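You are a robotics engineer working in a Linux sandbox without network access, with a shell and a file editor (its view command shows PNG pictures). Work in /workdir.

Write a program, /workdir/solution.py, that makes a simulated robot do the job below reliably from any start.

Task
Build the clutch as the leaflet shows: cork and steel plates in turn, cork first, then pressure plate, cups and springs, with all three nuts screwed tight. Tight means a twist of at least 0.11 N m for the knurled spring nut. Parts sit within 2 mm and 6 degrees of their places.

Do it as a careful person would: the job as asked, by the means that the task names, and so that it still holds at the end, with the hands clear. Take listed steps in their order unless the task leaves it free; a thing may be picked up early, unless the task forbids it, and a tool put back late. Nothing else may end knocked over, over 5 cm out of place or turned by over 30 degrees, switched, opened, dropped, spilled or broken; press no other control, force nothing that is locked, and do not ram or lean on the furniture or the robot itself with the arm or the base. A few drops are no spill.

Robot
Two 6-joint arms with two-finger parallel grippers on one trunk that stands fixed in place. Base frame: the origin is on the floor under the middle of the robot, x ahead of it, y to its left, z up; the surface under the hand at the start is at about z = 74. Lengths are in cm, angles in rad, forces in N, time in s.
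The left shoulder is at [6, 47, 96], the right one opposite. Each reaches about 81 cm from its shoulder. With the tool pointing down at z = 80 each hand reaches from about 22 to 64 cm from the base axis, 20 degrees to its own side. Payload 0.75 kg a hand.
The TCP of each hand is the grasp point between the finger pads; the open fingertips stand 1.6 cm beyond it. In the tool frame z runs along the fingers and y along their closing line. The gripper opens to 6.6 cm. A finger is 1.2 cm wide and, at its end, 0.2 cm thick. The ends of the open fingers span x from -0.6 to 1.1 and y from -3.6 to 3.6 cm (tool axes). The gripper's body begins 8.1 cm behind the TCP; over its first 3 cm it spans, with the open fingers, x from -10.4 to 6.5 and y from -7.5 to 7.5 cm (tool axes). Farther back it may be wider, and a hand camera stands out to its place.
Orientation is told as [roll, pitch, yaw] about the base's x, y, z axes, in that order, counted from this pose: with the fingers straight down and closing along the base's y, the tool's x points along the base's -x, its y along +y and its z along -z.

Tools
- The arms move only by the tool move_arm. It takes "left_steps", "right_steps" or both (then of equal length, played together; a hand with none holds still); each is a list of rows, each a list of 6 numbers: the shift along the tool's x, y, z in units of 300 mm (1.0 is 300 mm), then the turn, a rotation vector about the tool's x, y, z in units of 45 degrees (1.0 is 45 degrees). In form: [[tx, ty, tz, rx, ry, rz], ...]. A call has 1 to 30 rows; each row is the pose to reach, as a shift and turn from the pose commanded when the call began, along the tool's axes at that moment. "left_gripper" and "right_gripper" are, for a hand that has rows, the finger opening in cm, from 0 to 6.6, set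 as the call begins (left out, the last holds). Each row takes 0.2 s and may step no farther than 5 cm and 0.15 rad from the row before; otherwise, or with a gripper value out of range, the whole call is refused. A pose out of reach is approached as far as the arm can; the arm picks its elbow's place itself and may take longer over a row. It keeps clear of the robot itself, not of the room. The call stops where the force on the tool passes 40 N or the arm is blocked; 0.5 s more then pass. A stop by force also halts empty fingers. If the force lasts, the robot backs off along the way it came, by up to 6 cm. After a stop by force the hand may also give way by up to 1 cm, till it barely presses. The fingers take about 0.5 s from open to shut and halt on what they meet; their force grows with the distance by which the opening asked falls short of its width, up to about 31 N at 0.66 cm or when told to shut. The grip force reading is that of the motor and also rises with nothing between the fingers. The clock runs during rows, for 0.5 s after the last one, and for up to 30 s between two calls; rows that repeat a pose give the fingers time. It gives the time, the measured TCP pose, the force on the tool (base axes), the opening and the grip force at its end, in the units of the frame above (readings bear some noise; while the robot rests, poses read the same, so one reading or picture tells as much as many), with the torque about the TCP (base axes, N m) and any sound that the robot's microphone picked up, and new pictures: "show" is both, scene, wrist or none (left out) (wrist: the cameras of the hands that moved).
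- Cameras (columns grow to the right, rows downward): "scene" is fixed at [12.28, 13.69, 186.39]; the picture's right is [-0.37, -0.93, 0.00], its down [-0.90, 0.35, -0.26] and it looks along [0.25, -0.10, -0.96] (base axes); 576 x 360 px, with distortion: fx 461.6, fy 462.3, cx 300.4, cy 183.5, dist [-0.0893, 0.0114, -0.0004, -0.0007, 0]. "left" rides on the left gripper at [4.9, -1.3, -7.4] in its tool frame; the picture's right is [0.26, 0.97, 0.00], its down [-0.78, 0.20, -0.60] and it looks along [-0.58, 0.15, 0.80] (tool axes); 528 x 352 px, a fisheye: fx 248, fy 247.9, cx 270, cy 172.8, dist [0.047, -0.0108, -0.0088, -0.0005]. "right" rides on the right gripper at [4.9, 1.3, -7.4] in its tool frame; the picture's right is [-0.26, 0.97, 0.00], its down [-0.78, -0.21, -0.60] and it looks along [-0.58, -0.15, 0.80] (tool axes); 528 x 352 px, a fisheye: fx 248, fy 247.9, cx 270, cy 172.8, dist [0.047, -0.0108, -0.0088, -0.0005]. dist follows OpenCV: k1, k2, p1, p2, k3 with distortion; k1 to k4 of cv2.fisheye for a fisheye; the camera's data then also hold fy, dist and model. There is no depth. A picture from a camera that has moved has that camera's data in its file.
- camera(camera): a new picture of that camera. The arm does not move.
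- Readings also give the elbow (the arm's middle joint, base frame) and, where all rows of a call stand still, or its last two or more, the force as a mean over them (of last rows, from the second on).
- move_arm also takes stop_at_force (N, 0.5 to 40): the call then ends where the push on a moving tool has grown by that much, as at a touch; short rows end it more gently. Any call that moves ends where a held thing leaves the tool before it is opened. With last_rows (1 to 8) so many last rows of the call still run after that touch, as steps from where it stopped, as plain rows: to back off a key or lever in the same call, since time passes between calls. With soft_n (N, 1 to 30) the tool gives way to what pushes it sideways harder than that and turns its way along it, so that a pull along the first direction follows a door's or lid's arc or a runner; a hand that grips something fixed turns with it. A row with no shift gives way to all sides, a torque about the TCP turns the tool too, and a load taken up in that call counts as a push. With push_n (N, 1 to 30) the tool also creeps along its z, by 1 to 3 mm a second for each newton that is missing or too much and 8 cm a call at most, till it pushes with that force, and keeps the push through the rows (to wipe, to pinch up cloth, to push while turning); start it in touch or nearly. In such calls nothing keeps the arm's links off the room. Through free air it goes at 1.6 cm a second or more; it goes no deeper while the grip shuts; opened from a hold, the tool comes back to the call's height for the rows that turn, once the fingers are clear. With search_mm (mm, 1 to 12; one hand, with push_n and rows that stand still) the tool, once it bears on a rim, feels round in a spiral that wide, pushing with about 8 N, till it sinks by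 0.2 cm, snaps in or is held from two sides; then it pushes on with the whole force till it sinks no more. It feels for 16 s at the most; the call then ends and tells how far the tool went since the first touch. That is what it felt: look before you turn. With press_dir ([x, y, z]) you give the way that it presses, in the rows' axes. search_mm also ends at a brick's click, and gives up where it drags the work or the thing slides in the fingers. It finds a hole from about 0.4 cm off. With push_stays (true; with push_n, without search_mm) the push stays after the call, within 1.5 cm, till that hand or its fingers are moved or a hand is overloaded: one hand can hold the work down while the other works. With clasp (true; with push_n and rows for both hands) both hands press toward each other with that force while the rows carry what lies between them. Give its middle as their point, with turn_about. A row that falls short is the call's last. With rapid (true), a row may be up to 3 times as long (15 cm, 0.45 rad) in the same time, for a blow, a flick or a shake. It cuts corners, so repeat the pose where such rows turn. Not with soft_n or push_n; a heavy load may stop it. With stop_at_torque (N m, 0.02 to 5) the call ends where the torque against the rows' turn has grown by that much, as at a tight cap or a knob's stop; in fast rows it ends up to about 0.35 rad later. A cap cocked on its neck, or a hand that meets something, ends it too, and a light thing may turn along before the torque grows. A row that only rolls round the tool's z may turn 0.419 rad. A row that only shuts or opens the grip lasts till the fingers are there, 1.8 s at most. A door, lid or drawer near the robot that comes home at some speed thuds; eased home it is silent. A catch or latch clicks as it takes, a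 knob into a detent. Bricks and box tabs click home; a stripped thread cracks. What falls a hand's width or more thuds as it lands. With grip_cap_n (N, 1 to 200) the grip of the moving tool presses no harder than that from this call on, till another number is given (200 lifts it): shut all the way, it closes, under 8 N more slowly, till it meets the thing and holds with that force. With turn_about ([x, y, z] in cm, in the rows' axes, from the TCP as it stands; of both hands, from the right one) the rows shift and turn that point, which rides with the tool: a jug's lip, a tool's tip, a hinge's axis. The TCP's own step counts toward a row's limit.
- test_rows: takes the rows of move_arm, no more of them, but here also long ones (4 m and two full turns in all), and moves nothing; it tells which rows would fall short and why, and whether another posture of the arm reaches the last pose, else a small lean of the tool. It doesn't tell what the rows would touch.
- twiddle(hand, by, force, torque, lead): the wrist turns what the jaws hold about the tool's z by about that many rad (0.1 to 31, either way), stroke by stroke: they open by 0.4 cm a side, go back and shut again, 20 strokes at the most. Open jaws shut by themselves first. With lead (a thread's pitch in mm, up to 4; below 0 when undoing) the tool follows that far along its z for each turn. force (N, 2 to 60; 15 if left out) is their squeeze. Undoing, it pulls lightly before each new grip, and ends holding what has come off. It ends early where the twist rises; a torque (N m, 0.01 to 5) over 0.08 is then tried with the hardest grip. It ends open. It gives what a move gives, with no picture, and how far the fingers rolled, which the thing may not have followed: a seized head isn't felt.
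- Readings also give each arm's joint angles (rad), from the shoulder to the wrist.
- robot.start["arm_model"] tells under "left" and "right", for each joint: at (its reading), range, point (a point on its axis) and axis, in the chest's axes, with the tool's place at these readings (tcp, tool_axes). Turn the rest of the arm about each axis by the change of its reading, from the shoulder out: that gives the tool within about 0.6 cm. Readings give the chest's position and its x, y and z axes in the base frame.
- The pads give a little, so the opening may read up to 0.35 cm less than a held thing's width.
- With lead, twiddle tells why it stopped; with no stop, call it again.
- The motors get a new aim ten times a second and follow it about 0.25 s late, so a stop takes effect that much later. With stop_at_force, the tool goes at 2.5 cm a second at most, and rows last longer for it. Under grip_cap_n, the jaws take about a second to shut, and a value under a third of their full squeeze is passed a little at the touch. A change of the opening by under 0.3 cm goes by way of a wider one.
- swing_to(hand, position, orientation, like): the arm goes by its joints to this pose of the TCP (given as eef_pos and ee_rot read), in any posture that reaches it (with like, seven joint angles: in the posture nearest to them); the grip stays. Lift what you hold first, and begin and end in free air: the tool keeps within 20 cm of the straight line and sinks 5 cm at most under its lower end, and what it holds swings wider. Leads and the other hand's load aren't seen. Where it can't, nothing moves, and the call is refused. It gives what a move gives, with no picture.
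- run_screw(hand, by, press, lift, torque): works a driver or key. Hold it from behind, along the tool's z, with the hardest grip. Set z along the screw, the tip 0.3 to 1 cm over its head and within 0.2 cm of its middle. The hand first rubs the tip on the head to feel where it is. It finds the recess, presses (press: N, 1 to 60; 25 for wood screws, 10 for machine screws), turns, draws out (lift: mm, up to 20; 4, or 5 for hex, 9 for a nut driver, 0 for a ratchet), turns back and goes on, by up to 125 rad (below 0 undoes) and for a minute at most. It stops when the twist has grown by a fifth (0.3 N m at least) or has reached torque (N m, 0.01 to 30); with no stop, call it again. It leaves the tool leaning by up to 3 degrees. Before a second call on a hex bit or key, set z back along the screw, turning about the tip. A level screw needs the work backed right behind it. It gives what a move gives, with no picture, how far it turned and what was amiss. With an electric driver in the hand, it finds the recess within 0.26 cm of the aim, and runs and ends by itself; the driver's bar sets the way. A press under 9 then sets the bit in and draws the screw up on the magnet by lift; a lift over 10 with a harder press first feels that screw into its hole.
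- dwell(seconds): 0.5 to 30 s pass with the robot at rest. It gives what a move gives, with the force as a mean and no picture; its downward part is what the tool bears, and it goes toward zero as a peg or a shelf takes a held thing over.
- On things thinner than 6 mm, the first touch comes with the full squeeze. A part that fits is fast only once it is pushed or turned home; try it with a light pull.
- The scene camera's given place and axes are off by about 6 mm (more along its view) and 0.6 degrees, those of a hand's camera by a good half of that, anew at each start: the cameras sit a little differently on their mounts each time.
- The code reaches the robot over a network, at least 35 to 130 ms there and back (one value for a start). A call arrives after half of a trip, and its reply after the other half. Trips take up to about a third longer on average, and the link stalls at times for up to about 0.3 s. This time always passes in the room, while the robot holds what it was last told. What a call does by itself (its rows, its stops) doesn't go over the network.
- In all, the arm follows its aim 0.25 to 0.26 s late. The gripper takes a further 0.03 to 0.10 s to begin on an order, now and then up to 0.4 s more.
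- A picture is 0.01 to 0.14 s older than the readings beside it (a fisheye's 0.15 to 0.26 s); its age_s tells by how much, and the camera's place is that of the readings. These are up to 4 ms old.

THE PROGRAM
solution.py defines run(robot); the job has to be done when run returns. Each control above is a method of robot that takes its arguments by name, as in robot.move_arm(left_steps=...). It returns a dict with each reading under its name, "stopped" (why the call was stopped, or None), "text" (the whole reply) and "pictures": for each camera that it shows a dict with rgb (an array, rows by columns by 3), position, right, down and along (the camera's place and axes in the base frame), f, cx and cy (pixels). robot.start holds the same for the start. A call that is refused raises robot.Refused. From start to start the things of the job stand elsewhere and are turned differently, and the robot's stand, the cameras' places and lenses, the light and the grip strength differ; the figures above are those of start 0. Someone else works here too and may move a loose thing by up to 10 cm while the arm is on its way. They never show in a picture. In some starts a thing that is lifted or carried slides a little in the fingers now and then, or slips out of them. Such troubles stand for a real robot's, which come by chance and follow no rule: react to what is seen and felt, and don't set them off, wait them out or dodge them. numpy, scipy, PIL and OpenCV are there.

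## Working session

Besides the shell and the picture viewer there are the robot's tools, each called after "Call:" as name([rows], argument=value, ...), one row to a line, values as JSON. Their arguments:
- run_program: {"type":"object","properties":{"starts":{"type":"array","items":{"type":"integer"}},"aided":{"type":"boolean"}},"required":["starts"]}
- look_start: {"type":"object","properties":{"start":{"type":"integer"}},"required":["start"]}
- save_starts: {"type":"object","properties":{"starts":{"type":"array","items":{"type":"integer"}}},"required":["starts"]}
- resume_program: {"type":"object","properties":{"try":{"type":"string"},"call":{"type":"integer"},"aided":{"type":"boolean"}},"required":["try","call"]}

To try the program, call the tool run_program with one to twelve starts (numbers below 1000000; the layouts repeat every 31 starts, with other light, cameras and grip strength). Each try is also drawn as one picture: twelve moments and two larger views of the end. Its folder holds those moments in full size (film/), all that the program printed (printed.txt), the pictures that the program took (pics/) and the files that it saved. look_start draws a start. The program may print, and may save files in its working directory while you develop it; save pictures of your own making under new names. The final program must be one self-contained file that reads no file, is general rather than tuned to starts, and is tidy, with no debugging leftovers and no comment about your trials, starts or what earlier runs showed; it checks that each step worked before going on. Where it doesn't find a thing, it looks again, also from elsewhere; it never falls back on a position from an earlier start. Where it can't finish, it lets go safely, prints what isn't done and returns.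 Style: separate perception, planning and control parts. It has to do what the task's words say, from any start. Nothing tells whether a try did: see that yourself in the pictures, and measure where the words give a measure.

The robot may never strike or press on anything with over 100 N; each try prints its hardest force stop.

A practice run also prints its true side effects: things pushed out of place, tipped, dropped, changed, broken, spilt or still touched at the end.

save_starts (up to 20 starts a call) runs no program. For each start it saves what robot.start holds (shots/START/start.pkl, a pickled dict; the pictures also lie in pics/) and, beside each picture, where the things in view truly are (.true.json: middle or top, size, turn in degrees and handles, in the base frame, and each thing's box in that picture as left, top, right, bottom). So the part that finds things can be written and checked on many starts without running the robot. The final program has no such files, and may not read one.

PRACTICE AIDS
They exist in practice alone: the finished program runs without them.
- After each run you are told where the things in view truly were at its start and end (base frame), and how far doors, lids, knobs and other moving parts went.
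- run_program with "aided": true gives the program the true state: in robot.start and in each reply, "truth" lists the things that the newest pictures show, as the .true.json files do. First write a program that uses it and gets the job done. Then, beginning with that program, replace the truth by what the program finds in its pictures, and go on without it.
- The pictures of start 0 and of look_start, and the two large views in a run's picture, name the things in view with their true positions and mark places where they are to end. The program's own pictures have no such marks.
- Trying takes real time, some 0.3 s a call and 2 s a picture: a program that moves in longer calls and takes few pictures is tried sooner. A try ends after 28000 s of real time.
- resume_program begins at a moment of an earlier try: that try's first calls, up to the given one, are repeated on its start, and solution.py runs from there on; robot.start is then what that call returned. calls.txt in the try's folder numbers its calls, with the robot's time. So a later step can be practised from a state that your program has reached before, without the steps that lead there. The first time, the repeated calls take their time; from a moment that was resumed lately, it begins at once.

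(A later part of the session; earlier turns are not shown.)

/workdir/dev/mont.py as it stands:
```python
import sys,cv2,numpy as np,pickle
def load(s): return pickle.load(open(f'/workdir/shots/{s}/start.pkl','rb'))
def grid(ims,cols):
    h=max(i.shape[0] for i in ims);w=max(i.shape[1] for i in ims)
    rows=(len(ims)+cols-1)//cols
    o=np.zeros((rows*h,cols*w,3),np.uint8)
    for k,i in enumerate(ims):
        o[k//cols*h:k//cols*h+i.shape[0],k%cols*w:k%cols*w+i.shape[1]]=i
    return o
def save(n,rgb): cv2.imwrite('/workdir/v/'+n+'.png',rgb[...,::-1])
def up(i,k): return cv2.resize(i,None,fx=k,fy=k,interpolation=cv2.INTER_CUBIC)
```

```bash
cd /workdir && cat src/c_vision.py
```

```text
# --------------------------------------------------------------------------
# Perception: pictures, and fitting shapes to them
# --------------------------------------------------------------------------

Fit = namedtuple("Fit", "pose information support count")
WIDE_SPREADS = (8, 6, 5, 4, 3, 2, 1.5, 1, 0.8)


class Picture:
    """One picture of a hand's fisheye camera, taken from the pose `camera`."""

    def __init__(self, data, camera):
        self.camera = camera
        self.focal = np.array([data["f"], data["fy"]], np.float32)
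        self.centre = np.array([data["cx"], data["cy"]], np.float32)
        self.lens = [float(k) for k in data["dist"]]
        self.colour = cv2.GaussianBlur(data["rgb"].astype(np.float32), (0, 0), 0.5)
        self.slope_x = cv2.Scharr(self.colour, -1, 1, 0, scale=1 / 32)
        self.slope_y = cv2.Scharr(self.colour, -1, 0, 1, scale=1 / 32)
        lit = (data["rgb"].max(axis=2) > 12).astype(np.uint8)
        rim = cv2.convexHull(cv2.findNonZero(cv2.erode(lit, np.ones((3, 3), np.uint8))))
        self.free = cv2.fillConvexPoly(np.zeros_like(lit), rim, 1)
        self.free = cv2.erode(self.free, np.ones((5, 5), np.uint8), borderValue=0)
        grain = np.linalg.norm(self.slope_x, axis=2)[self.free > 0]
        self.faint = max(3.0, 3.0 * np.percentile(grain, 40))
        self.directions = {}

    def distorted(self, angle):
        square, k = angle * angle, self.lens
        return 1 + square * (k[0] + square * (k[1] + square * (k[2] + square * k[3])))

    def pixels(self, points):
        """Pixels of points given in the camera's frame."""
        radius = np.hypot(points[..., 0], points[..., 1]) + 1e-9
        angle = np.minimum(np.arctan2(radius, points[..., 2]), 1.35)
        return points[..., :2] * (angle * self.distorted(angle) / radius)[..., None] * self.focal + self.centre

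    def project(self, points):
        """Pixels of points given in the base frame."""
        return self.pixels(apply(inverse(self.camera), points))

    def rays(self, pixels):
        """Directions of pixels in the base frame."""
        flat = (np.asarray(pixels, float) - self.centre) / self.focal
        radius = np.linalg.norm(flat, axis=-1) + 1e-9
        angle = radius
        for _ in range(6):
            angle = radius / self.distorted(np.minimum(angle, 1.35))
        rays = np.concatenate([flat * (np.sin(angle) / radius)[..., None], np.cos(angle)[..., None]], -1)
        return rays @ self.camera[:3, :3].T

    def on_level(self, pixels, height):
        """Where pixels lie if they show something at this height."""
        rays = self.rays(pixels)
        length = (height - self.camera[2, 3]) / np.minimum(rays[..., 2], -1e-3)
        return self.camera[:3, 3] + rays * length[..., None]

    def eye_in(self, frame):
        return apply(inverse(frame), self.camera[:3, 3])

    def hide(self, hull, margin=3):
        """Leaves out what a convex body, given by its corners in the base frame, covers."""
        share = np.linspace(0, 1, 4)[:, None, None, None]
        points = hull[None, :, None] * share + hull[None, None, :] * (1 - share)
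        outline = cv2.convexHull(np.round(self.project(points.reshape(-1, 3))).astype(np.int32))
        cv2.fillConvexPoly(self.free, outline, 0)
        cv2.polylines(self.free, [outline], True, 0, 2 * margin)

    def shows(self, pixels):
        return sample(self.free, pixels, cv2.INTER_NEAREST) > 0

    def edge_directions(self, blur):
        if blur not in self.directions:
            self.directions[blur] = edge_directions(self.slope_x, self.slope_y, self.free, self.faint, blur)
        return self.directions[blur]


class LevelView:
    """A patch of a picture laid out on a level plane: rows run along x, columns along y."""

    def __init__(self, picture, centre, reach, pitch):
        count = int(reach / pitch)
        steps = np.arange(-count, count + 1, dtype=np.float32) * pitch
        self.points = np.stack(np.broadcast_arrays(
            centre[0] + steps[:, None], centre[1] + steps[None, :], np.float32(centre[2])), -1).astype(np.float32)
        pixels = picture.project(self.points)
        self.pitch, self.faint = pitch, picture.faint
        self.free = picture.shows(pixels).astype(np.float32)
        sight = picture.camera[:3, 3] - self.points
        distance = np.linalg.norm(sight, axis=2)
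        self.clear = (self.free > 0) & (distance < 48) & (sight[..., 2] > 0.55 * distance)
        shrink = pitch * picture.focal[0] / np.linalg.norm(picture.camera[:3, 3] - centre)
        self.colour = sample(cv2.GaussianBlur(picture.colour, (0, 0), 0.3 * shrink + 0.1), pixels)

    def matches(self, outline, yaws, blur, count):
        """The poses at which a flat line drawing best matches the picture's edges."""
        field = edge_directions(cv2.Scharr(self.colour, -1, 0, 1, scale=1 / 32),
                                cv2.Scharr(self.colour, -1, 1, 0, scale=1 / 32),
                                self.free, self.faint, blur / self.pitch)
        layers = [np.ascontiguousarray(field[..., 0]), np.ascontiguousarray(field[..., 1]), self.free]
        scores = []
        for yaw in yaws:
            points, tangents = (rows @ rot_z(yaw).T for rows in outline)
            cells = np.round(points[:, :2] / self.pitch).astype(int)
            half = np.abs(cells).max(axis=0)
            stencil = np.zeros((3, *(2 * half + 1)), np.float32)
            x, y = tangents[:, 0], tangents[:, 1]
            for layer, values in zip(stencil, (y * y - x * x, -2 * x * y, 1)):
                np.add.at(layer, tuple((cells + half).T), values)
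            even, odd, shown = (cv2.filter2D(layer, -1, kernel, borderType=cv2.BORDER_CONSTANT)
                                for layer, kernel in zip(layers, stencil))
            scores.append((even + odd) / (shown + 0.4 * len(points)))
        best, which = np.max(scores, axis=0), np.argmax(scores, axis=0)
        return [(best[cell], flat_pose(*self.points[cell], yaws[which[cell]]))
                for cell in peaks_of(best, max(2.4 * blur, 0.7) / self.pitch, count)]

    def blobs(self, tints):
        """For each tint, how much each place is a small spot of it that stands out on all sides."""
        tones = tones_of(cv2.GaussianBlur(self.colour, (0, 0), 0.25 / self.pitch))
        contrast = np.inf
        for angle in np.arange(8) * np.pi / 8:
            shift = np.round(1.7 * heading(angle)[:2] / self.pitch).astype(int)
            sides = [np.linalg.norm(tones - np.roll(tones, side * shift, (0, 1)), axis=2) for side in (-1, 1)]
            contrast = np.minimum(contrast, 0.7 * np.minimum(*sides) + 0.3 * np.maximum(*sides))
        return np.array([np.where(self.clear, contrast * likeness(tones, tint), np.nan) for tint in tints], np.float32)


def tones_of(colour):
    """Lightness, redness and yellowness; the last two do not change with the light's strength."""
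    red, green, blue = np.moveaxis(np.log(colour + 15), -1, 0)
    return np.stack([0.5 * green, 1.5 * (red - green), green - blue], -1)


def likeness(tones, tint):
    """How well tones lie within a range of redness and yellowness."""
    excess = tones[..., 1:] - np.clip(tones[..., 1:], *np.float32(tint))
    return np.exp(-np.sum(excess ** 2, axis=-1) / (2 * 0.14 ** 2))


def peaks_of(scores, radius, count):
    """The cells of the highest local maxima."""
    peaks = np.argwhere(scores >= cv2.dilate(scores, disc(radius).astype(np.uint8)))
    return [tuple(cell) for cell in peaks[np.argsort(-scores[tuple(peaks.T)])][:count]]


def median_of(maps):
    """The median of some maps where they are not NaN, played down where few are."""
    ranked, count = np.sort(maps, axis=0), np.isfinite(maps).sum(axis=0)
    middle = np.take_along_axis(ranked, np.array([np.maximum(count - 1, 0) // 2, count // 2]), 0).mean(axis=0)
    return np.nan_to_num(middle * count / (count + 0.5)).astype(np.float32)


def edge_directions(slope_x, slope_y, free, faint, blur):
    """Cosine and sine of twice the direction across the edges, weighted by their presence."""
    xx, yy, xy = (np.einsum("ijk,ijk->ij", a, b) for a, b in (
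        (slope_x, slope_x), (slope_y, slope_y), (slope_x, slope_y)))
    weight = free / (xx + yy + np.float32(2 * faint ** 2))
    return cv2.GaussianBlur(np.dstack([(xx - yy) * weight, 2 * xy * weight]), (0, 0), blur)


def sample(image, pixels, method=cv2.INTER_LINEAR):
    grid = np.ascontiguousarray(pixels, np.float32)
    grid = grid.reshape(-1, 1, 2) if grid.ndim < 3 else grid.reshape(-1, *grid.shape[-2:])
    return cv2.remap(image, grid, None, method).reshape(pixels.shape[:-1] + image.shape[2:])


def disc(radius):
    steps = np.arange(-int(radius), int(radius) + 1)
    return (np.hypot(steps[:, None], steps) <= radius).astype(np.float32)


def edge_scores(picture, shape, poses, blur=1.5):
    """How well a shape's edges match the picture at each of some poses close to each other."""
    poses = np.asarray(poses)
    points, tangents, seen = shape.edges(picture.eye_in(poses[len(poses) // 2]))
    keep = np.flatnonzero(seen)[::1 + seen.sum() // 260]
    points, tangents, scores = points[keep].astype(np.float32), tangents[keep].astype(np.float32), []
    for local in np.array_split((inverse(picture.camera) @ poses).astype(np.float32), 1 + len(poses) // 300):
        turns = local[:, :3, :3].transpose(0, 2, 1)
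        places = points @ turns + local[:, None, :3, 3]
        pixels = picture.pixels(places)
        x, y = np.moveaxis(picture.pixels(places + 0.02 * tangents @ turns) - pixels, -1, 0)
        field = sample(picture.edge_directions(blur), pixels)
        match = (field[..., 0] * (y * y - x * x) - field[..., 1] * 2 * x * y) / (x * x + y * y + 1e-9)
        scores.append(match.sum(axis=1) / (picture.shows(pixels).sum(axis=1) + 0.25 * len(keep)))
    return np.concatenate(scores)


def slid(start, reach, spacing, yaws=(0.0,)):
    """Poses on a level grid round a pose, each turned about its own z by the yaws."""
    count = int(round(reach / spacing))
    shifts = np.arange(-count, count + 1) * spacing
    turned = np.array([start @ pose(rot_z(yaw)) for yaw in yaws])
    poses = np.tile(turned, (len(shifts), len(shifts), 1, 1, 1))
    poses[..., 0, 3] += shifts[:, None, None]
    poses[..., 1, 3] += shifts[None, :, None]
    return poses.reshape(-1, 4, 4)


def edge_offsets(picture, place, points, tangents, spread):
    """Looks across each model edge for the picture's edges.

    Gives the offsets in pixels, their weights, how the offsets answer a step of the
    shape, and how well each point is borne out where it stands.
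    """
    local = inverse(picture.camera) @ place
    places = apply(local, points)
    pixels = picture.pixels(places)
    motion = np.stack([(picture.pixels(places + 1e-3 * local[:3, k]) - pixels) / 1e-3 for k in range(3)], -1)
    along = unit(np.einsum("nij,nj->ni", motion, tangents))
    across = np.c_[along[:, 1], -along[:, 0]]
    pull = np.einsum("ni,nij->nj", across, motion)
    reach = 2.5 * spread + 1.5
    offsets = np.linspace(-reach, reach, 2 * int(min(reach / 0.5, max(12, reach))) + 1)
    probes = pixels[:, None] + offsets[None, :, None] * across[:, None]
    slope_x, slope_y = sample(picture.slope_x, probes), sample(picture.slope_y, probes)
    normal = np.linalg.norm(slope_x * across[:, :1, None] + slope_y * across[:, 1:, None], axis=2)
    skew = np.linalg.norm(slope_x * along[:, :1, None] + slope_y * along[:, 1:, None], axis=2)
    before, here, after = normal[:, :-2], normal[:, 1:-1], normal[:, 2:]
    peak = (here > before) & (here >= after) & picture.shows(probes)[:, 1:-1]
    nudge = np.clip(0.5 * (after - before) / np.maximum(2 * here - before - after, 1e-6), -0.5, 0.5)
    found = offsets[1:-1] + nudge * (offsets[1] - offsets[0])
    strength = peak * np.maximum(here ** 2 - 3 * skew[:, 1:-1] ** 2, 0)
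    strength /= strength + picture.faint ** 2 + 0.1 * strength.max(axis=1, keepdims=True)
    chance = strength * np.exp(-0.5 * (found / spread) ** 2)
    total = chance.sum(axis=1) + 1e-9
    mean = (chance * found).sum(axis=1) / total
    variance = (chance * found ** 2).sum(axis=1) / total - mean ** 2
    weight = total / (total + 0.25) / (variance + 0.15 + 0.1 * spread ** 2)
    borne = (strength * np.exp(-0.5 * (found / 0.7) ** 2)).max(axis=1)
    return mean, weight, np.c_[pull, np.cross(points, pull)], borne


def doubt(shift, rise, lean, spin):
    """Information matrix of a guessed pose from its spreads in cm and degrees."""
    return np.diag(1 / np.array([shift, shift, rise, lean * DEG, lean * DEG, spin * DEG]) ** 2)


def in_axes(information, rotation):
    """An information matrix for a frame whose axes are the columns of a rotation."""
    both = np.kron(np.eye(2), rotation)
    return both.T @ information @ both


def fit_shape(picture, shape, guess, prior, spreads=(2.5, 2, 1.5, 1, 0.8, 0.7), start=None):
    """Draws a shape onto the picture's edges; `prior` tells how far the guess is trusted."""
    place = guess if start is None else start
    for spread in spreads:
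        points, tangents, seen = shape.edges(picture.eye_in(place))
        seen = seen & picture.shows(picture.project(apply(place, points)))
        if seen.sum() < 8:
            return Fit(guess, np.zeros((6, 6)), 0.0, 0)
        for _ in range(2):
            offset, weight, answer, borne = edge_offsets(picture, place, points[seen], tangents[seen], spread)
            weighted = 0.15 * answer.T * weight
            information = weighted @ answer
            step = np.linalg.solve(information + prior, weighted @ offset + prior @ step_between(place, guess))
            place = place @ step_pose(step)
    return Fit(place, information, borne.mean(), int(seen.sum()))


def find_fingertips(picture, tool, gap):
    """Fits the fingertips near where the tool is thought to be."""
    shape, shifts = Fingertips(gap), np.arange(-0.8, 0.81, 0.1)
    poses = tool @ np.array([pose(None, shift) for shift in itertools.product(shifts, shifts, shifts[2::3])])
    return fit_shape(picture, shape, tool, doubt(0.3, 0.3, 0.35, 0.35),
                     start=poses[np.argmax(edge_scores(picture, shape, poses, 2))])


def merit(fit):
    """How surely a fit shows its shape: well borne out along much of its edges."""
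    return fit.support * fit.count / (fit.count + 25)


def find_tray(picture, tray, centre, reach):
    """Looks for a tray near a point on the table; the camera's pose may be far off."""
    view = LevelView(picture, centre + tray.top * UP, reach + tray.size, 0.4)
    matches = view.matches(tray.outline(), np.arange(-20, 21, 4) * DEG, 0.7, 2)
    return max((fit_shape(picture, tray, raised(place, -tray.top), doubt(2, 2, 4, 3), WIDE_SPREADS)
                for _, place in matches), key=merit)


def find_leaflet(picture, leaflet, guess):
    poses = slid(guess, 16, 1.0, np.arange(-16, 17, 4) * DEG)
    best = np.argsort(-edge_scores(picture, leaflet, poses, 4))[:40:8]
    return max((fit_shape(picture, leaflet, poses[k], doubt(2, 0.3, 0.5, 3), WIDE_SPREADS) for k in best), key=merit)


def turned_fit(picture, shape, guess, prior):
    """Fits a round shape whose centre is about known but not its turn."""
    period = 2 * np.pi / shape.symmetry
    poses = slid(guess, 0.2, 0.2, np.arange(-period / 2, period / 2, 3 * DEG))
    start = poses[np.argmax(edge_scores(picture, shape, poses, 1.0))]
    return fit_shape(picture, shape, start, prior)


def screened_fit(picture, shape, guess, prior, screens):
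    """Fits a shape that lies very close to a guess, and that other things partly hide."""
    return fit_shape(picture, Screened(shape, guess, screens, picture.camera), guess, prior, (2, 1.2, 0.8, 0.7))


def best_turned(picture, shape, fit, prior, screens=()):
    """A part's fit, or one at another turn about its axis if that is clearly better borne out."""
    if not shape.symmetry:
        return fit
    period = 2 * np.pi / shape.symmetry
    poses = slid(fit.pose, 0, 1, wrap(np.arange(6 * DEG, period - 5 * DEG, 2 * DEG), period))
    scores = edge_scores(picture, shape, poses, 1.0).astype(np.float32)
    other = max((screened_fit(picture, shape, poses[k], prior, screens) for k, _ in peaks_of(scores[:, None], 3, 3)), key=merit)
    return other if merit(other) > merit(fit) + 0.03 else fit


def find_plates(picture, shape, centre, reach, count, prior):
    """Fits of a kind of plate that lies about level with a point and within reach of it."""
    view = LevelView(picture, centre, reach + 6, 0.16)
    return [turned_fit(picture, shape, place, prior)
            for score, place in view.matches(shape.outline(), [0.0], 0.16, count) if score > 0.12]


def nearby_fit(picture, shape, guess, prior, reach=0.6):
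    """Fits a shape that lies close to a guess."""
    poses = slid(guess, reach, 0.15, (-2 * DEG, 0, 2 * DEG))
    return fit_shape(picture, shape, guess, prior, start=poses[np.argmax(edge_scores(picture, shape, poses))])


def filling(picture, shape, place):
    """How much a small part's outline is filled with its tint, and how much the tint lies just outside it."""
    steps = np.arange(-2.6, 2.61, 0.2)
    sight = unit(place[:3, 3] - picture.camera[:3, 3])
    across = unit(np.cross(sight, picture.camera[:3, 0]))
    plane = (place[:3, 3] + steps[:, None, None] * across + steps[:, None] * np.cross(sight, across)).reshape(-1, 3)
    rays = plane[:, None] + steps[4:-4:2, None] * unit(plane - picture.camera[:3, 3])[:, None]
    depth = cylinder_distance(apply(inverse(place), rays), shape.radius, shape.bottom, shape.top).min(axis=1)
    pixels = picture.project(plane)
    like, shown = likeness(tones_of(sample(picture.colour, pixels)), shape.tint), picture.shows(pixels)
    return [np.sum(like[zone & shown]) / (np.sum(zone & shown) + 1) for zone in (
        depth < -0.05, (depth > 0.15) & (depth < 0.5))]


def all_round(picture, shape, place):
    """How well the weakest third of a small part's outline is borne out."""
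    points, tangents, seen = shape.edges(picture.eye_in(place))
    pixels = picture.project(apply(place, points))
    seen = seen & picture.shows(pixels)
    if seen.sum() < 15:
        return 0.0
    x, y = (pixels[seen] - picture.project(place[:3, 3])).T
    share = np.exp(5 * np.cos(np.arctan2(y, x)[:, None] - np.arange(12) * np.pi / 6) - 5)
    sectors = edge_offsets(picture, place, points[seen], tangents[seen], 0.8)[3] @ share / (share.sum(axis=0) + 0.5)
    return np.sort(sectors[share.sum(axis=0) > 1])[:4].mean()


def step_across(picture, place, radius, height):
    """How much the lightness of a round body changes across a circle on it."""
    x, y, _ = picture.eye_in(place)
    arcs = [arc(radius, height + shift, 16, np.arctan2(y, x) - 1.1, np.arctan2(y, x) + 1.1)[0] for shift in (-0.17, 0.17)]
    below, above = (tones_of(sample(picture.colour, picture.project(apply(place, points))))[:, 0] for points in arcs)
    return np.abs(above - below).mean()


def is_lying(place):
    return abs(place[2, 2]) < 0.7


def best_slid(picture, shape, guess, reach, spacing):
    """The score and the pose of the best match of a shape within reach of a guess."""
    poses = slid(guess, reach, spacing)
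    scores = edge_scores(picture, shape, poses, 1.2)
    return scores.max(), poses[np.argmax(scores)]


def resting_fit(picture, shape, start):
    """Fits a small part that rests about as given."""
    prior = in_axes(doubt(0.4, 0.12, 0.5, 6 if is_lying(start) else 0.5), start[:3, :3])
    return fit_shape(picture, shape, start, prior, (1.5, 1, 0.8, 0.7))


def is_there(picture, shape, fit):
    """Whether a fit truly shows a part."""
    if isinstance(shape, Plate):
        return merit(fit) > 0.4
    note('   there', shape.name, '%.2f %.2f %.2f' % (fit.support, all_round(picture, shape, fit.pose), filling(picture, shape, fit.pose)[0]))
    return (filling(picture, shape, fit.pose)[0] > 0.55
            and all_round(picture, shape, fit.pose) > (0.23 if isinstance(shape, Cup) else 0.1))


def find_sleeve(picture, shape, feet):
    """Fits a small part that stands or lies in any way near one of some points."""
    def worth(fit):
        inside, outside = filling(picture, shape, fit.pose)
        return (0.5 * fit.support + 0.5 * all_round(picture, shape, fit.pose) + 0.3 * (inside - outside)
                + 0.04 * fit.pose[2, 2])

    starts = [best_slid(picture, shape, shifted(rest, foot), 1.8, 0.15) for foot in feet for rest in shape.rests()]
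    starts.sort(key=lambda start: -start[0] - (not is_lying(start[1])))
    fit = max((resting_fit(picture, shape, start) for _, start in starts[:8 + 2 * len(feet)]), key=worth)
    if isinstance(shape, Nut) and is_lying(fit.pose):
        steps = [step_across(picture, fit.pose, shape.collar, side * shape.shoulder) for side in (1, -1)]
        fit = resting_fit(picture, shape, fit.pose @ pose(rot_x(np.pi * np.argmax(steps))))
    return fit


def find_basket(picture, basket, centre, reach):
    """Looks for the basket near a point on the table: first for its blue base, then for its wall."""
    view = LevelView(picture, centre + basket.base_top * UP, reach + 8, 0.4)
    blue = view.free * (view.colour[..., 2] > 1.2 * view.colour[..., 0] + 4)
    around = cv2.filter2D(blue, -1, disc(9.5 / view.pitch), borderType=cv2.BORDER_CONSTANT)
    base = view.points[around >= 0.9 * around.max()].mean(axis=0)
    view = LevelView(picture, np.array([*base[:2], TABLE + basket.wall_top]), 11, 0.16)
    fits = [turned_fit(picture, basket, raised(place, -basket.wall_top), doubt(0.6, 0.5, 1, 3))
            for _, place in view.matches(basket.outline(), [0.0], 0.16, 3)]
    best = max(fits, key=merit)
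    return max((fit_shape(picture, basket, best.pose @ pose(rot_z(k * np.pi / 3)), doubt(0.6, 0.5, 1, 3))
                for k in range(6)), key=merit)
```

```bash
cd /workdir && cat dev/v7.py dev/ed.py && sed -n 1,60p dev/lib.py && cat exp/modes.py && grep -h -E "LAID steel|eased" runs/024_start*/notes.txt | cut -c1-120 | grep -B1 -A1 eased | head -80
```

```text
from lib import *
import re
def events(run,n):
    j=job_at(run,n);sc=j.scene;L=read_log(run);S=seats(Basket());k=-1;B=None
    for l in open('/workdir/runs/%s/notes.txt'%run):
        m=re.match(r'\[(\d+)\] (.*)',l)
        if not m: continue
        c,t=int(m[1]),m[2]
        if t.startswith('SEAT'): k+=1
        if t.startswith('  basket'):
            x=re.search(r'\[([^\]]*)\] yaw (-?[\d.]+)',t);B=flat_pose(*map(float,x[1].split()),float(x[2])*DEG)
        isnut=t.startswith('  back') and k>=14 and last!=k
        if t.startswith('LAID') or isnut:
            last=k
            sc.basket.shape.mounted=[Thing(s.shape,s.pose) for s in S[:k]];sc.basket.pose=B
            pic=sc.calibration.picture(shot_at(L,sc.calibration,c));sc.refit_basket(pic,[Thing(S[k].shape,B@S[k].pose)])
            yield sc,pic,S,k,c
def ring_tone(sc,pic,seat):
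    P=np.concatenate([arc(r,seat.pose[2,3],72)[0] for r in (4.1,4.4,4.7)]);eye=pic.eye_in(sc.basket.pose)
    u=pic.project(apply(sc.basket.pose,P));ok=pic.shows(u)&~sc.basket.shape.hides(P+.3*UP,eye)
    t=tones_of(sample(pic.colour,u[ok]));return np.r_[np.percentile(t[:,1],(25,50,75)),np.median(t[:,2]),ok.sum()]
if __name__=='__main__':
  for run,n in [x.split(':') for x in sys.argv[1:]]:
    for sc,pic,S,k,c in events('024_start'+run,int(n)):
        s=S[k]
        if k<8: print(run,c,s.shape.name[:5],ring_tone(sc,pic,s),'merit here %.2f next %.2f'%(merit(sc.seat_fit(pic,s)),merit(sc.seat_fit(pic,S[k+1])) if k<7 else 0))
        else:
            out=[]
            for q in S[k:k+1]+[q for q in S[k+1:k+2] if q.shape.name==s.shape.name]:
                f=sc.seat_fit(pic,q);T=sc.basket.pose@f.pose;out.append('z %.1f merit %.2f fill %.2f round %.2f'%(f.pose[2,3]-q.pose[2,3],merit(f),filling(pic,q.shape,T)[0],all_round(pic,q.shape,T)))
            print(run,c,s.shape.name[-6:],' | ABSENT '.join(out))
def sub(f,a,b):
    f='/workdir/src/'+f; s=open(f).read(); assert s.count(a)==1,(f,a,s.count(a)); open(f,'w').write(s.replace(a,b))
def between(f,a,b,new):
    f='/workdir/src/'+f; s=open(f).read(); assert s.count(a)==1,(f,a,s.count(a)); i=s.index(a); j=s.index(b,i) if b else len(s); open(f,'w').write(s[:i]+new+s[j:])
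import os,glob,pickle,json,sys
os.environ['OPENBLAS_NUM_THREADS']='1'
for f in sorted(glob.glob('/workdir/src/*.py')): exec(compile(open(f).read(),f,'exec'))
from mont import load,grid,save,up
np.set_printoptions(suppress=True,linewidth=200,precision=2)
def read_cam(d):
    u,_,v=np.linalg.svd(np.c_[d['right'],d['down'],d['along']]);return pose(u@v,d['position'])
def overlay(pic,items,k=3,crop=None,mask=False,gamma=1):
    im=(255*(np.clip(pic.colour,0,255)/255)**gamma).astype(np.uint8)
    if mask: im[pic.free==0]=im[pic.free==0]//2+np.array([0,0,100],np.uint8)
    im=up(im,k).copy();U=[]
    for it,col in zip(items,[(0,255,0),(255,0,255),(0,255,255),(255,255,0)]*9):
        P,D,s=it[0].edges(pic.eye_in(it[1]));u=pic.project(apply(it[1],P[s]));u=u[pic.shows(u)];U.append(u)
        for a in u: cv2.circle(im,tuple(int(v) for v in ((a+.5)*k-.5)*4),3,col,-1,cv2.LINE_AA,2)
    if crop:
        u=np.concatenate(U);c=((u.min(0)+u.max(0))/2 if len(u) else np.array([264,100]))
        x0=int(np.clip(c[0]-crop[0]/2,0,528-crop[0]));y0=int(np.clip(c[1]-crop[1]/2,0,352-crop[1]))
        im=im[y0*k:(y0+crop[1])*k,x0*k:(x0+crop[0])*k]
    return np.ascontiguousarray(im)
def label(im,t):
    cv2.putText(im,t,(3,14),0,.5,(0,0,0),3);cv2.putText(im,t,(3,14),0,.5,(255,255,0),1);return im
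def shape_bundle(views,names,prior,spreads=(2,1.5,1,1,.8,.7,.7),sig=.3):
    """views: [pic, shape, guess, pose]; tunes class attributes"""
    cls=type(views[0][1]);x0=np.array([getattr(cls,n) for n in names],float)
    for sp in spreads:
        H=np.eye(len(names))/sig**2;x=np.array([getattr(cls,n) for n in names],float);b=H@(x0-x)
        for v in views:
            pic,sh,g,T=v;f=fit_shape(pic,sh,g,prior,(sp,),T);v[3]=T=f.pose
            eye=pic.eye_in(T);P,D,s=sh.edges(eye);s=s&pic.shows(pic.project(apply(T,P)))
            if s.sum()<8: continue
            m,w,J,_=edge_offsets(pic,T,P[s],D[s],sp);S=[];w=w*.15
            for n in names:
                a=getattr(cls,n);setattr(cls,n,a+1e-4);S.append(np.sum(J[:,:3]*(sh.edges(eye)[0]-P)[s],1)/1e-4);setattr(cls,n,a)
            S=np.array(S).T;A=np.linalg.inv(J.T*w@J+prior);C=S.T*w@J
            H+=S.T*w@S-C@A@C.T;b+=S.T*w@m-C@A@(J.T*w@m+prior@step_between(T,g))
        for n,v in zip(names,x+np.linalg.solve(H,b)): setattr(cls,n,float(v))
    print(', '.join('%s %.3f(%.3f)'%(n,getattr(cls,n),e) for n,e in zip(names,np.sqrt(np.diag(np.linalg.inv(H))))))
def start_pic(S,h):
    d=S['pictures'][h];pic=Picture(d,read_cam(d));f=find_fingertips(pic,read_tool(S,h),S[h+'_finger_gap'])
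    for hull in Fingertips(S[h+'_finger_gap']).hulls(): pic.hide(apply(f.pose,hull))
    return pic
def read_log(path):
    L=[]
    with open(glob.glob('/workdir/runs/%s/log.pkl'%path)[0],'rb') as f:
        while True:
            try: L.append(pickle.load(f))
            except EOFError: return L
def shots_of(L,cal):
    return [Shot(h,cal.linkage[h].joints(read_tool(r,h)),r[h+'_finger_gap'],r['pictures'][h]) for n,kw,r in L if isinstance(r,dict) for h in SIDES if h in r.get('pictures',{})]
def standing(p): return flat_pose(p[0,3],p[1,3],TABLE,yaw_of(p))
def calibrate(L,most=40):
    S=L[0][2];cal=Calibration(S);SH=shots_of(L,cal);tr={};B=None
    for sh in SH[:2]:
        side=SIDES[sh.hand];cal.learn_mount(sh);pic=cal.picture(sh);f=find_tray(pic,Tray(side),np.array([48,10+32*side,74.]),22)
        tr[sh.hand]=Thing(Tray(side),standing(f.pose));cal.note(sh,pic,tr[sh.hand],f)
    cal.solve(4)
    for k,sh in enumerate(SH[2:most]):
        pic=cal.picture(sh)
        for t in tr.values():
            if pic.shows(pic.project(apply(t.pose,t.shape.edges(None)[0]))).mean()<.35: continue
LIMIT=6000
MODES={11:"rings nohook probe",24:"rings",10:"rings",9:"rings",0:"rings",7:"small",5:"small",17:"small drag",4:"small",30:"small",21:"small"}
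[104] LAID steel plate hang 1.99 [-0.17 -0.27  6.14] yaw 26.7 lean 7.4 want [0.  0.  4.7] yaw 30.0 lean 0.0 0.79 232 ('T
[110] eased twist 3 [-1.06 -0.35  0.25 -0.  ]
[111] LAID steel plate hang 1.56 [ 0.18 -0.22  6.04] yaw 26.3 lean 3.0 want [0.  0.  4.7] yaw 30.0 lean 0.0 0.82 134 ('T
[112] LAID steel plate hang 1.57 [ 0.17 -0.17  6.06] yaw 26.1 lean 2.8 want [0.  0.  4.7] yaw 30.0 lean 0.0 0.74 282 ('T
[117] eased twist 4 [-0.29 -0.76  0.52 -0.  ]
[118] LAID steel plate hang 1.67 [-0.06  0.    5.57] yaw 29.9 lean 10.8 want [0.  0.  4.7] yaw 30.0 lean 0.0 0.58 139 ('
[119] LAID steel plate hang 1.78 [-0.08  0.02  5.71] yaw 29.9 lean 10.5 want [0.  0.  4.7] yaw 30.0 lean 0.0 0.71 233 ('
[125] eased twist 0 [-0.35 -0.22  1.02  0.  ]
[126] LAID steel plate hang -0.09 [-0.02 -0.02  4.58] yaw 30.2 lean 0.4 want [0.  0.  4.7] yaw 30.0 lean 0.0 0.71 104 ('
--
[146] LAID steel plate hang 1.00 [ 0.   -0.01  5.69] yaw 29.9 lean 6.8 want [0.  0.  5.2] yaw 30.0 lean 0.0 0.61 236 ('T
[153] eased twist 0 [-0.35 -0.26  0.47  0.  ]
[154] LAID steel plate hang -0.09 [-0.04 -0.06  5.09] yaw 29.8 lean 0.2 want [0.  0.  5.2] yaw 30.0 lean 0.0 0.68 177 ('
--
[88] LAID steel plate hang 1.71 [0.01 0.02 5.51] yaw 28.5 lean 12.2 want [0.  0.  4.7] yaw 30.0 lean 0.0 0.59 258 ('TRUE
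[94] eased twist 1 [-0.53 -0.02  0.43  0.01]
[95] LAID steel plate hang 0.59 [-0.03  0.1   4.95] yaw 30.1 lean 4.6 want [0.  0.  4.7] yaw 30.0 lean 0.0 0.52 152 ('TR
[96] LAID steel plate hang 0.45 [-0.01  0.05  4.79] yaw 30.0 lean 4.8 want [0.  0.  4.7] yaw 30.0 lean 0.0 0.50 209 ('TR
[102] eased twist -0 [-0.21 -0.08  0.17 -0.01]
[103] LAID steel plate hang 0.15 [0.07 0.02 4.72] yaw 29.2 lean 1.6 want [0.  0.  4.7] yaw 30.0 lean 0.0 0.50 86 ('TRUE'
--
[193] LAID steel plate hang -0.05 [ 0.03 -0.1   5.61] yaw 30.0 lean 0.5 want [0.  0.  5.7] yaw 30.0 lean 0.0 0.67 202 ('
[249] eased twist -0 [-0.7   0.1   0.26  0.01]
[93] LAID steel plate hang 1.65 [ 0.01 -0.14  5.54] yaw 30.3 lean 11.0 want [0.  0.  4.7] yaw 30.0 lean 0.0 0.57 220 ('T
[94] LAID steel plate hang 1.65 [ 0.03 -0.16  5.56] yaw 30.1 lean 10.6 want [0.  0.  4.7] yaw 30.0 lean 0.0 0.53 223 ('T
[99] eased twist -0 [-0.35  0.02  0.32  0.  ]
[100] LAID steel plate hang 1.62 [ 0.03 -0.08  5.5 ] yaw 29.1 lean 11.1 want [0.  0.  4.7] yaw 30.0 lean 0.0 0.68 178 ('
[101] LAID steel plate hang 1.61 [ 0.05 -0.05  5.48] yaw 29.2 lean 11.3 want [0.  0.  4.7] yaw 30.0 lean 0.0 0.59 231 ('
[106] eased twist 1 [-0.48 -0.34  0.08  0.  ]
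[107] LAID steel plate hang 1.87 [-0.01 -0.11  5.76] yaw 28.8 lean 10.9 want [0.  0.  4.7] yaw 30.0 lean 0.0 0.40 130 ('
[108] LAID steel plate hang 0.53 [ 0.   -0.24  4.94] yaw 32.9 lean 3.9 want [0.  0.  4.7] yaw 30.0 lean 0.0 0.46 187 ('T
[118] eased twist -3 [-1.08  0.51 -0.35 -0.  ]
[119] LAID steel plate hang -0.01 [-0.07 -0.09  4.62] yaw 29.6 lean 1.0 want [0.  0.  4.7] yaw 30.0 lean 0.0 0.68 63 ('T
[155] LAID steel plate hang 0.11 [ 0.07 -0.14  5.17] yaw 30.8 lean 1.9 want [0.  0.  5.2] yaw 30.0 lean 0.0 0.46 171 ('T
[216] eased twist -0 [-0.45 -0.35  0.1  -0.  ]
[256] LAID steel plate hang 1.94 [-0.11 -0.31  6.91] yaw 26.9 lean 9.7 want [0.  0.  5.7] yaw 30.0 lean 0.0 0.59 264 ('T
[257] LAID steel plate hang 1.86 [-0.15 -0.24  6.9 ] yaw 27.1 lean 8.9 want [0.  0.  5.7] yaw 30.0 lean 0.0 0.64 282 ('T
[263] eased twist 3 [-0.9  -0.42 -0.32  0.  ]
[264] LAID steel plate hang 1.61 [-0.15  0.14  7.03] yaw 26.1 lean 3.8 want [0.  0.  5.7] yaw 30.0 lean 0.0 0.20 163 ('T
--
[266] LAID steel plate hang 1.73 [-0.33  0.33  7.23] yaw 27.6 lean 2.7 want [0.  0.  5.7] yaw 30.0 lean 0.0 0.76 282 ('T
[272] eased twist 2 [-0.26 -0.35  0.95  0.  ]
[273] LAID steel plate hang 0.41 [-0.16  0.08  5.82] yaw 32.1 lean 3.9 want [0.  0.  5.7] yaw 30.0 lean 0.0 0.23 163 ('T
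--
[152] LAID steel plate hang 1.19 [-0.05 -0.01  5.77] yaw 29.7 lean 8.4 want [0.  0.  5.2] yaw 30.0 lean 0.0 0.71 268 ('T
[158] eased twist 0 [-0.56 -0.02  0.32  0.  ]
[159] LAID steel plate hang 0.47 [ 0.07 -0.1   5.36] yaw 30.2 lean 4.2 want [0.  0.  5.2] yaw 30.0 lean 0.0 0.59 177 ('T
--
[223] LAID steel plate hang -0.08 [ 0.02 -0.04  5.6 ] yaw 29.6 lean 0.3 want [0.  0.  5.7] yaw 30.0 lean 0.0 0.65 209 ('
[63] eased twist -0 [-0.24 -0.43  0.65 -0.01]
[106] LAID steel plate hang -0.06 [ 0.05 -0.1   4.61] yaw 30.7 lean 0.5 want [0.  0.  4.7] yaw 30.0 lean 0.0 0.50 164 ('
--
[98] LAID steel plate hang 1.67 [-0.    0.    5.54] yaw 29.6 lean 11.2 want [0.  0.  4.7] yaw 30.0 lean 0.0 0.64 233 ('T
[104] eased twist 0 [-0.36 -0.26  0.53  0.  ]
[105] LAID steel plate hang -0.13 [0.   0.01 4.55] yaw 30.2 lean 0.3 want [0.  0.  4.7] yaw 30.0 lean 0.0 0.58 119 ('TRU
--
[208] LAID steel plate hang -0.09 [ 0.02 -0.05  5.55] yaw 30.3 lean 0.7 want [0.  0.  5.7] yaw 30.0 lean 0.0 0.66 212 ('
[367] eased twist 0 [-0.24 -0.51  0.72 -0.  ]
```

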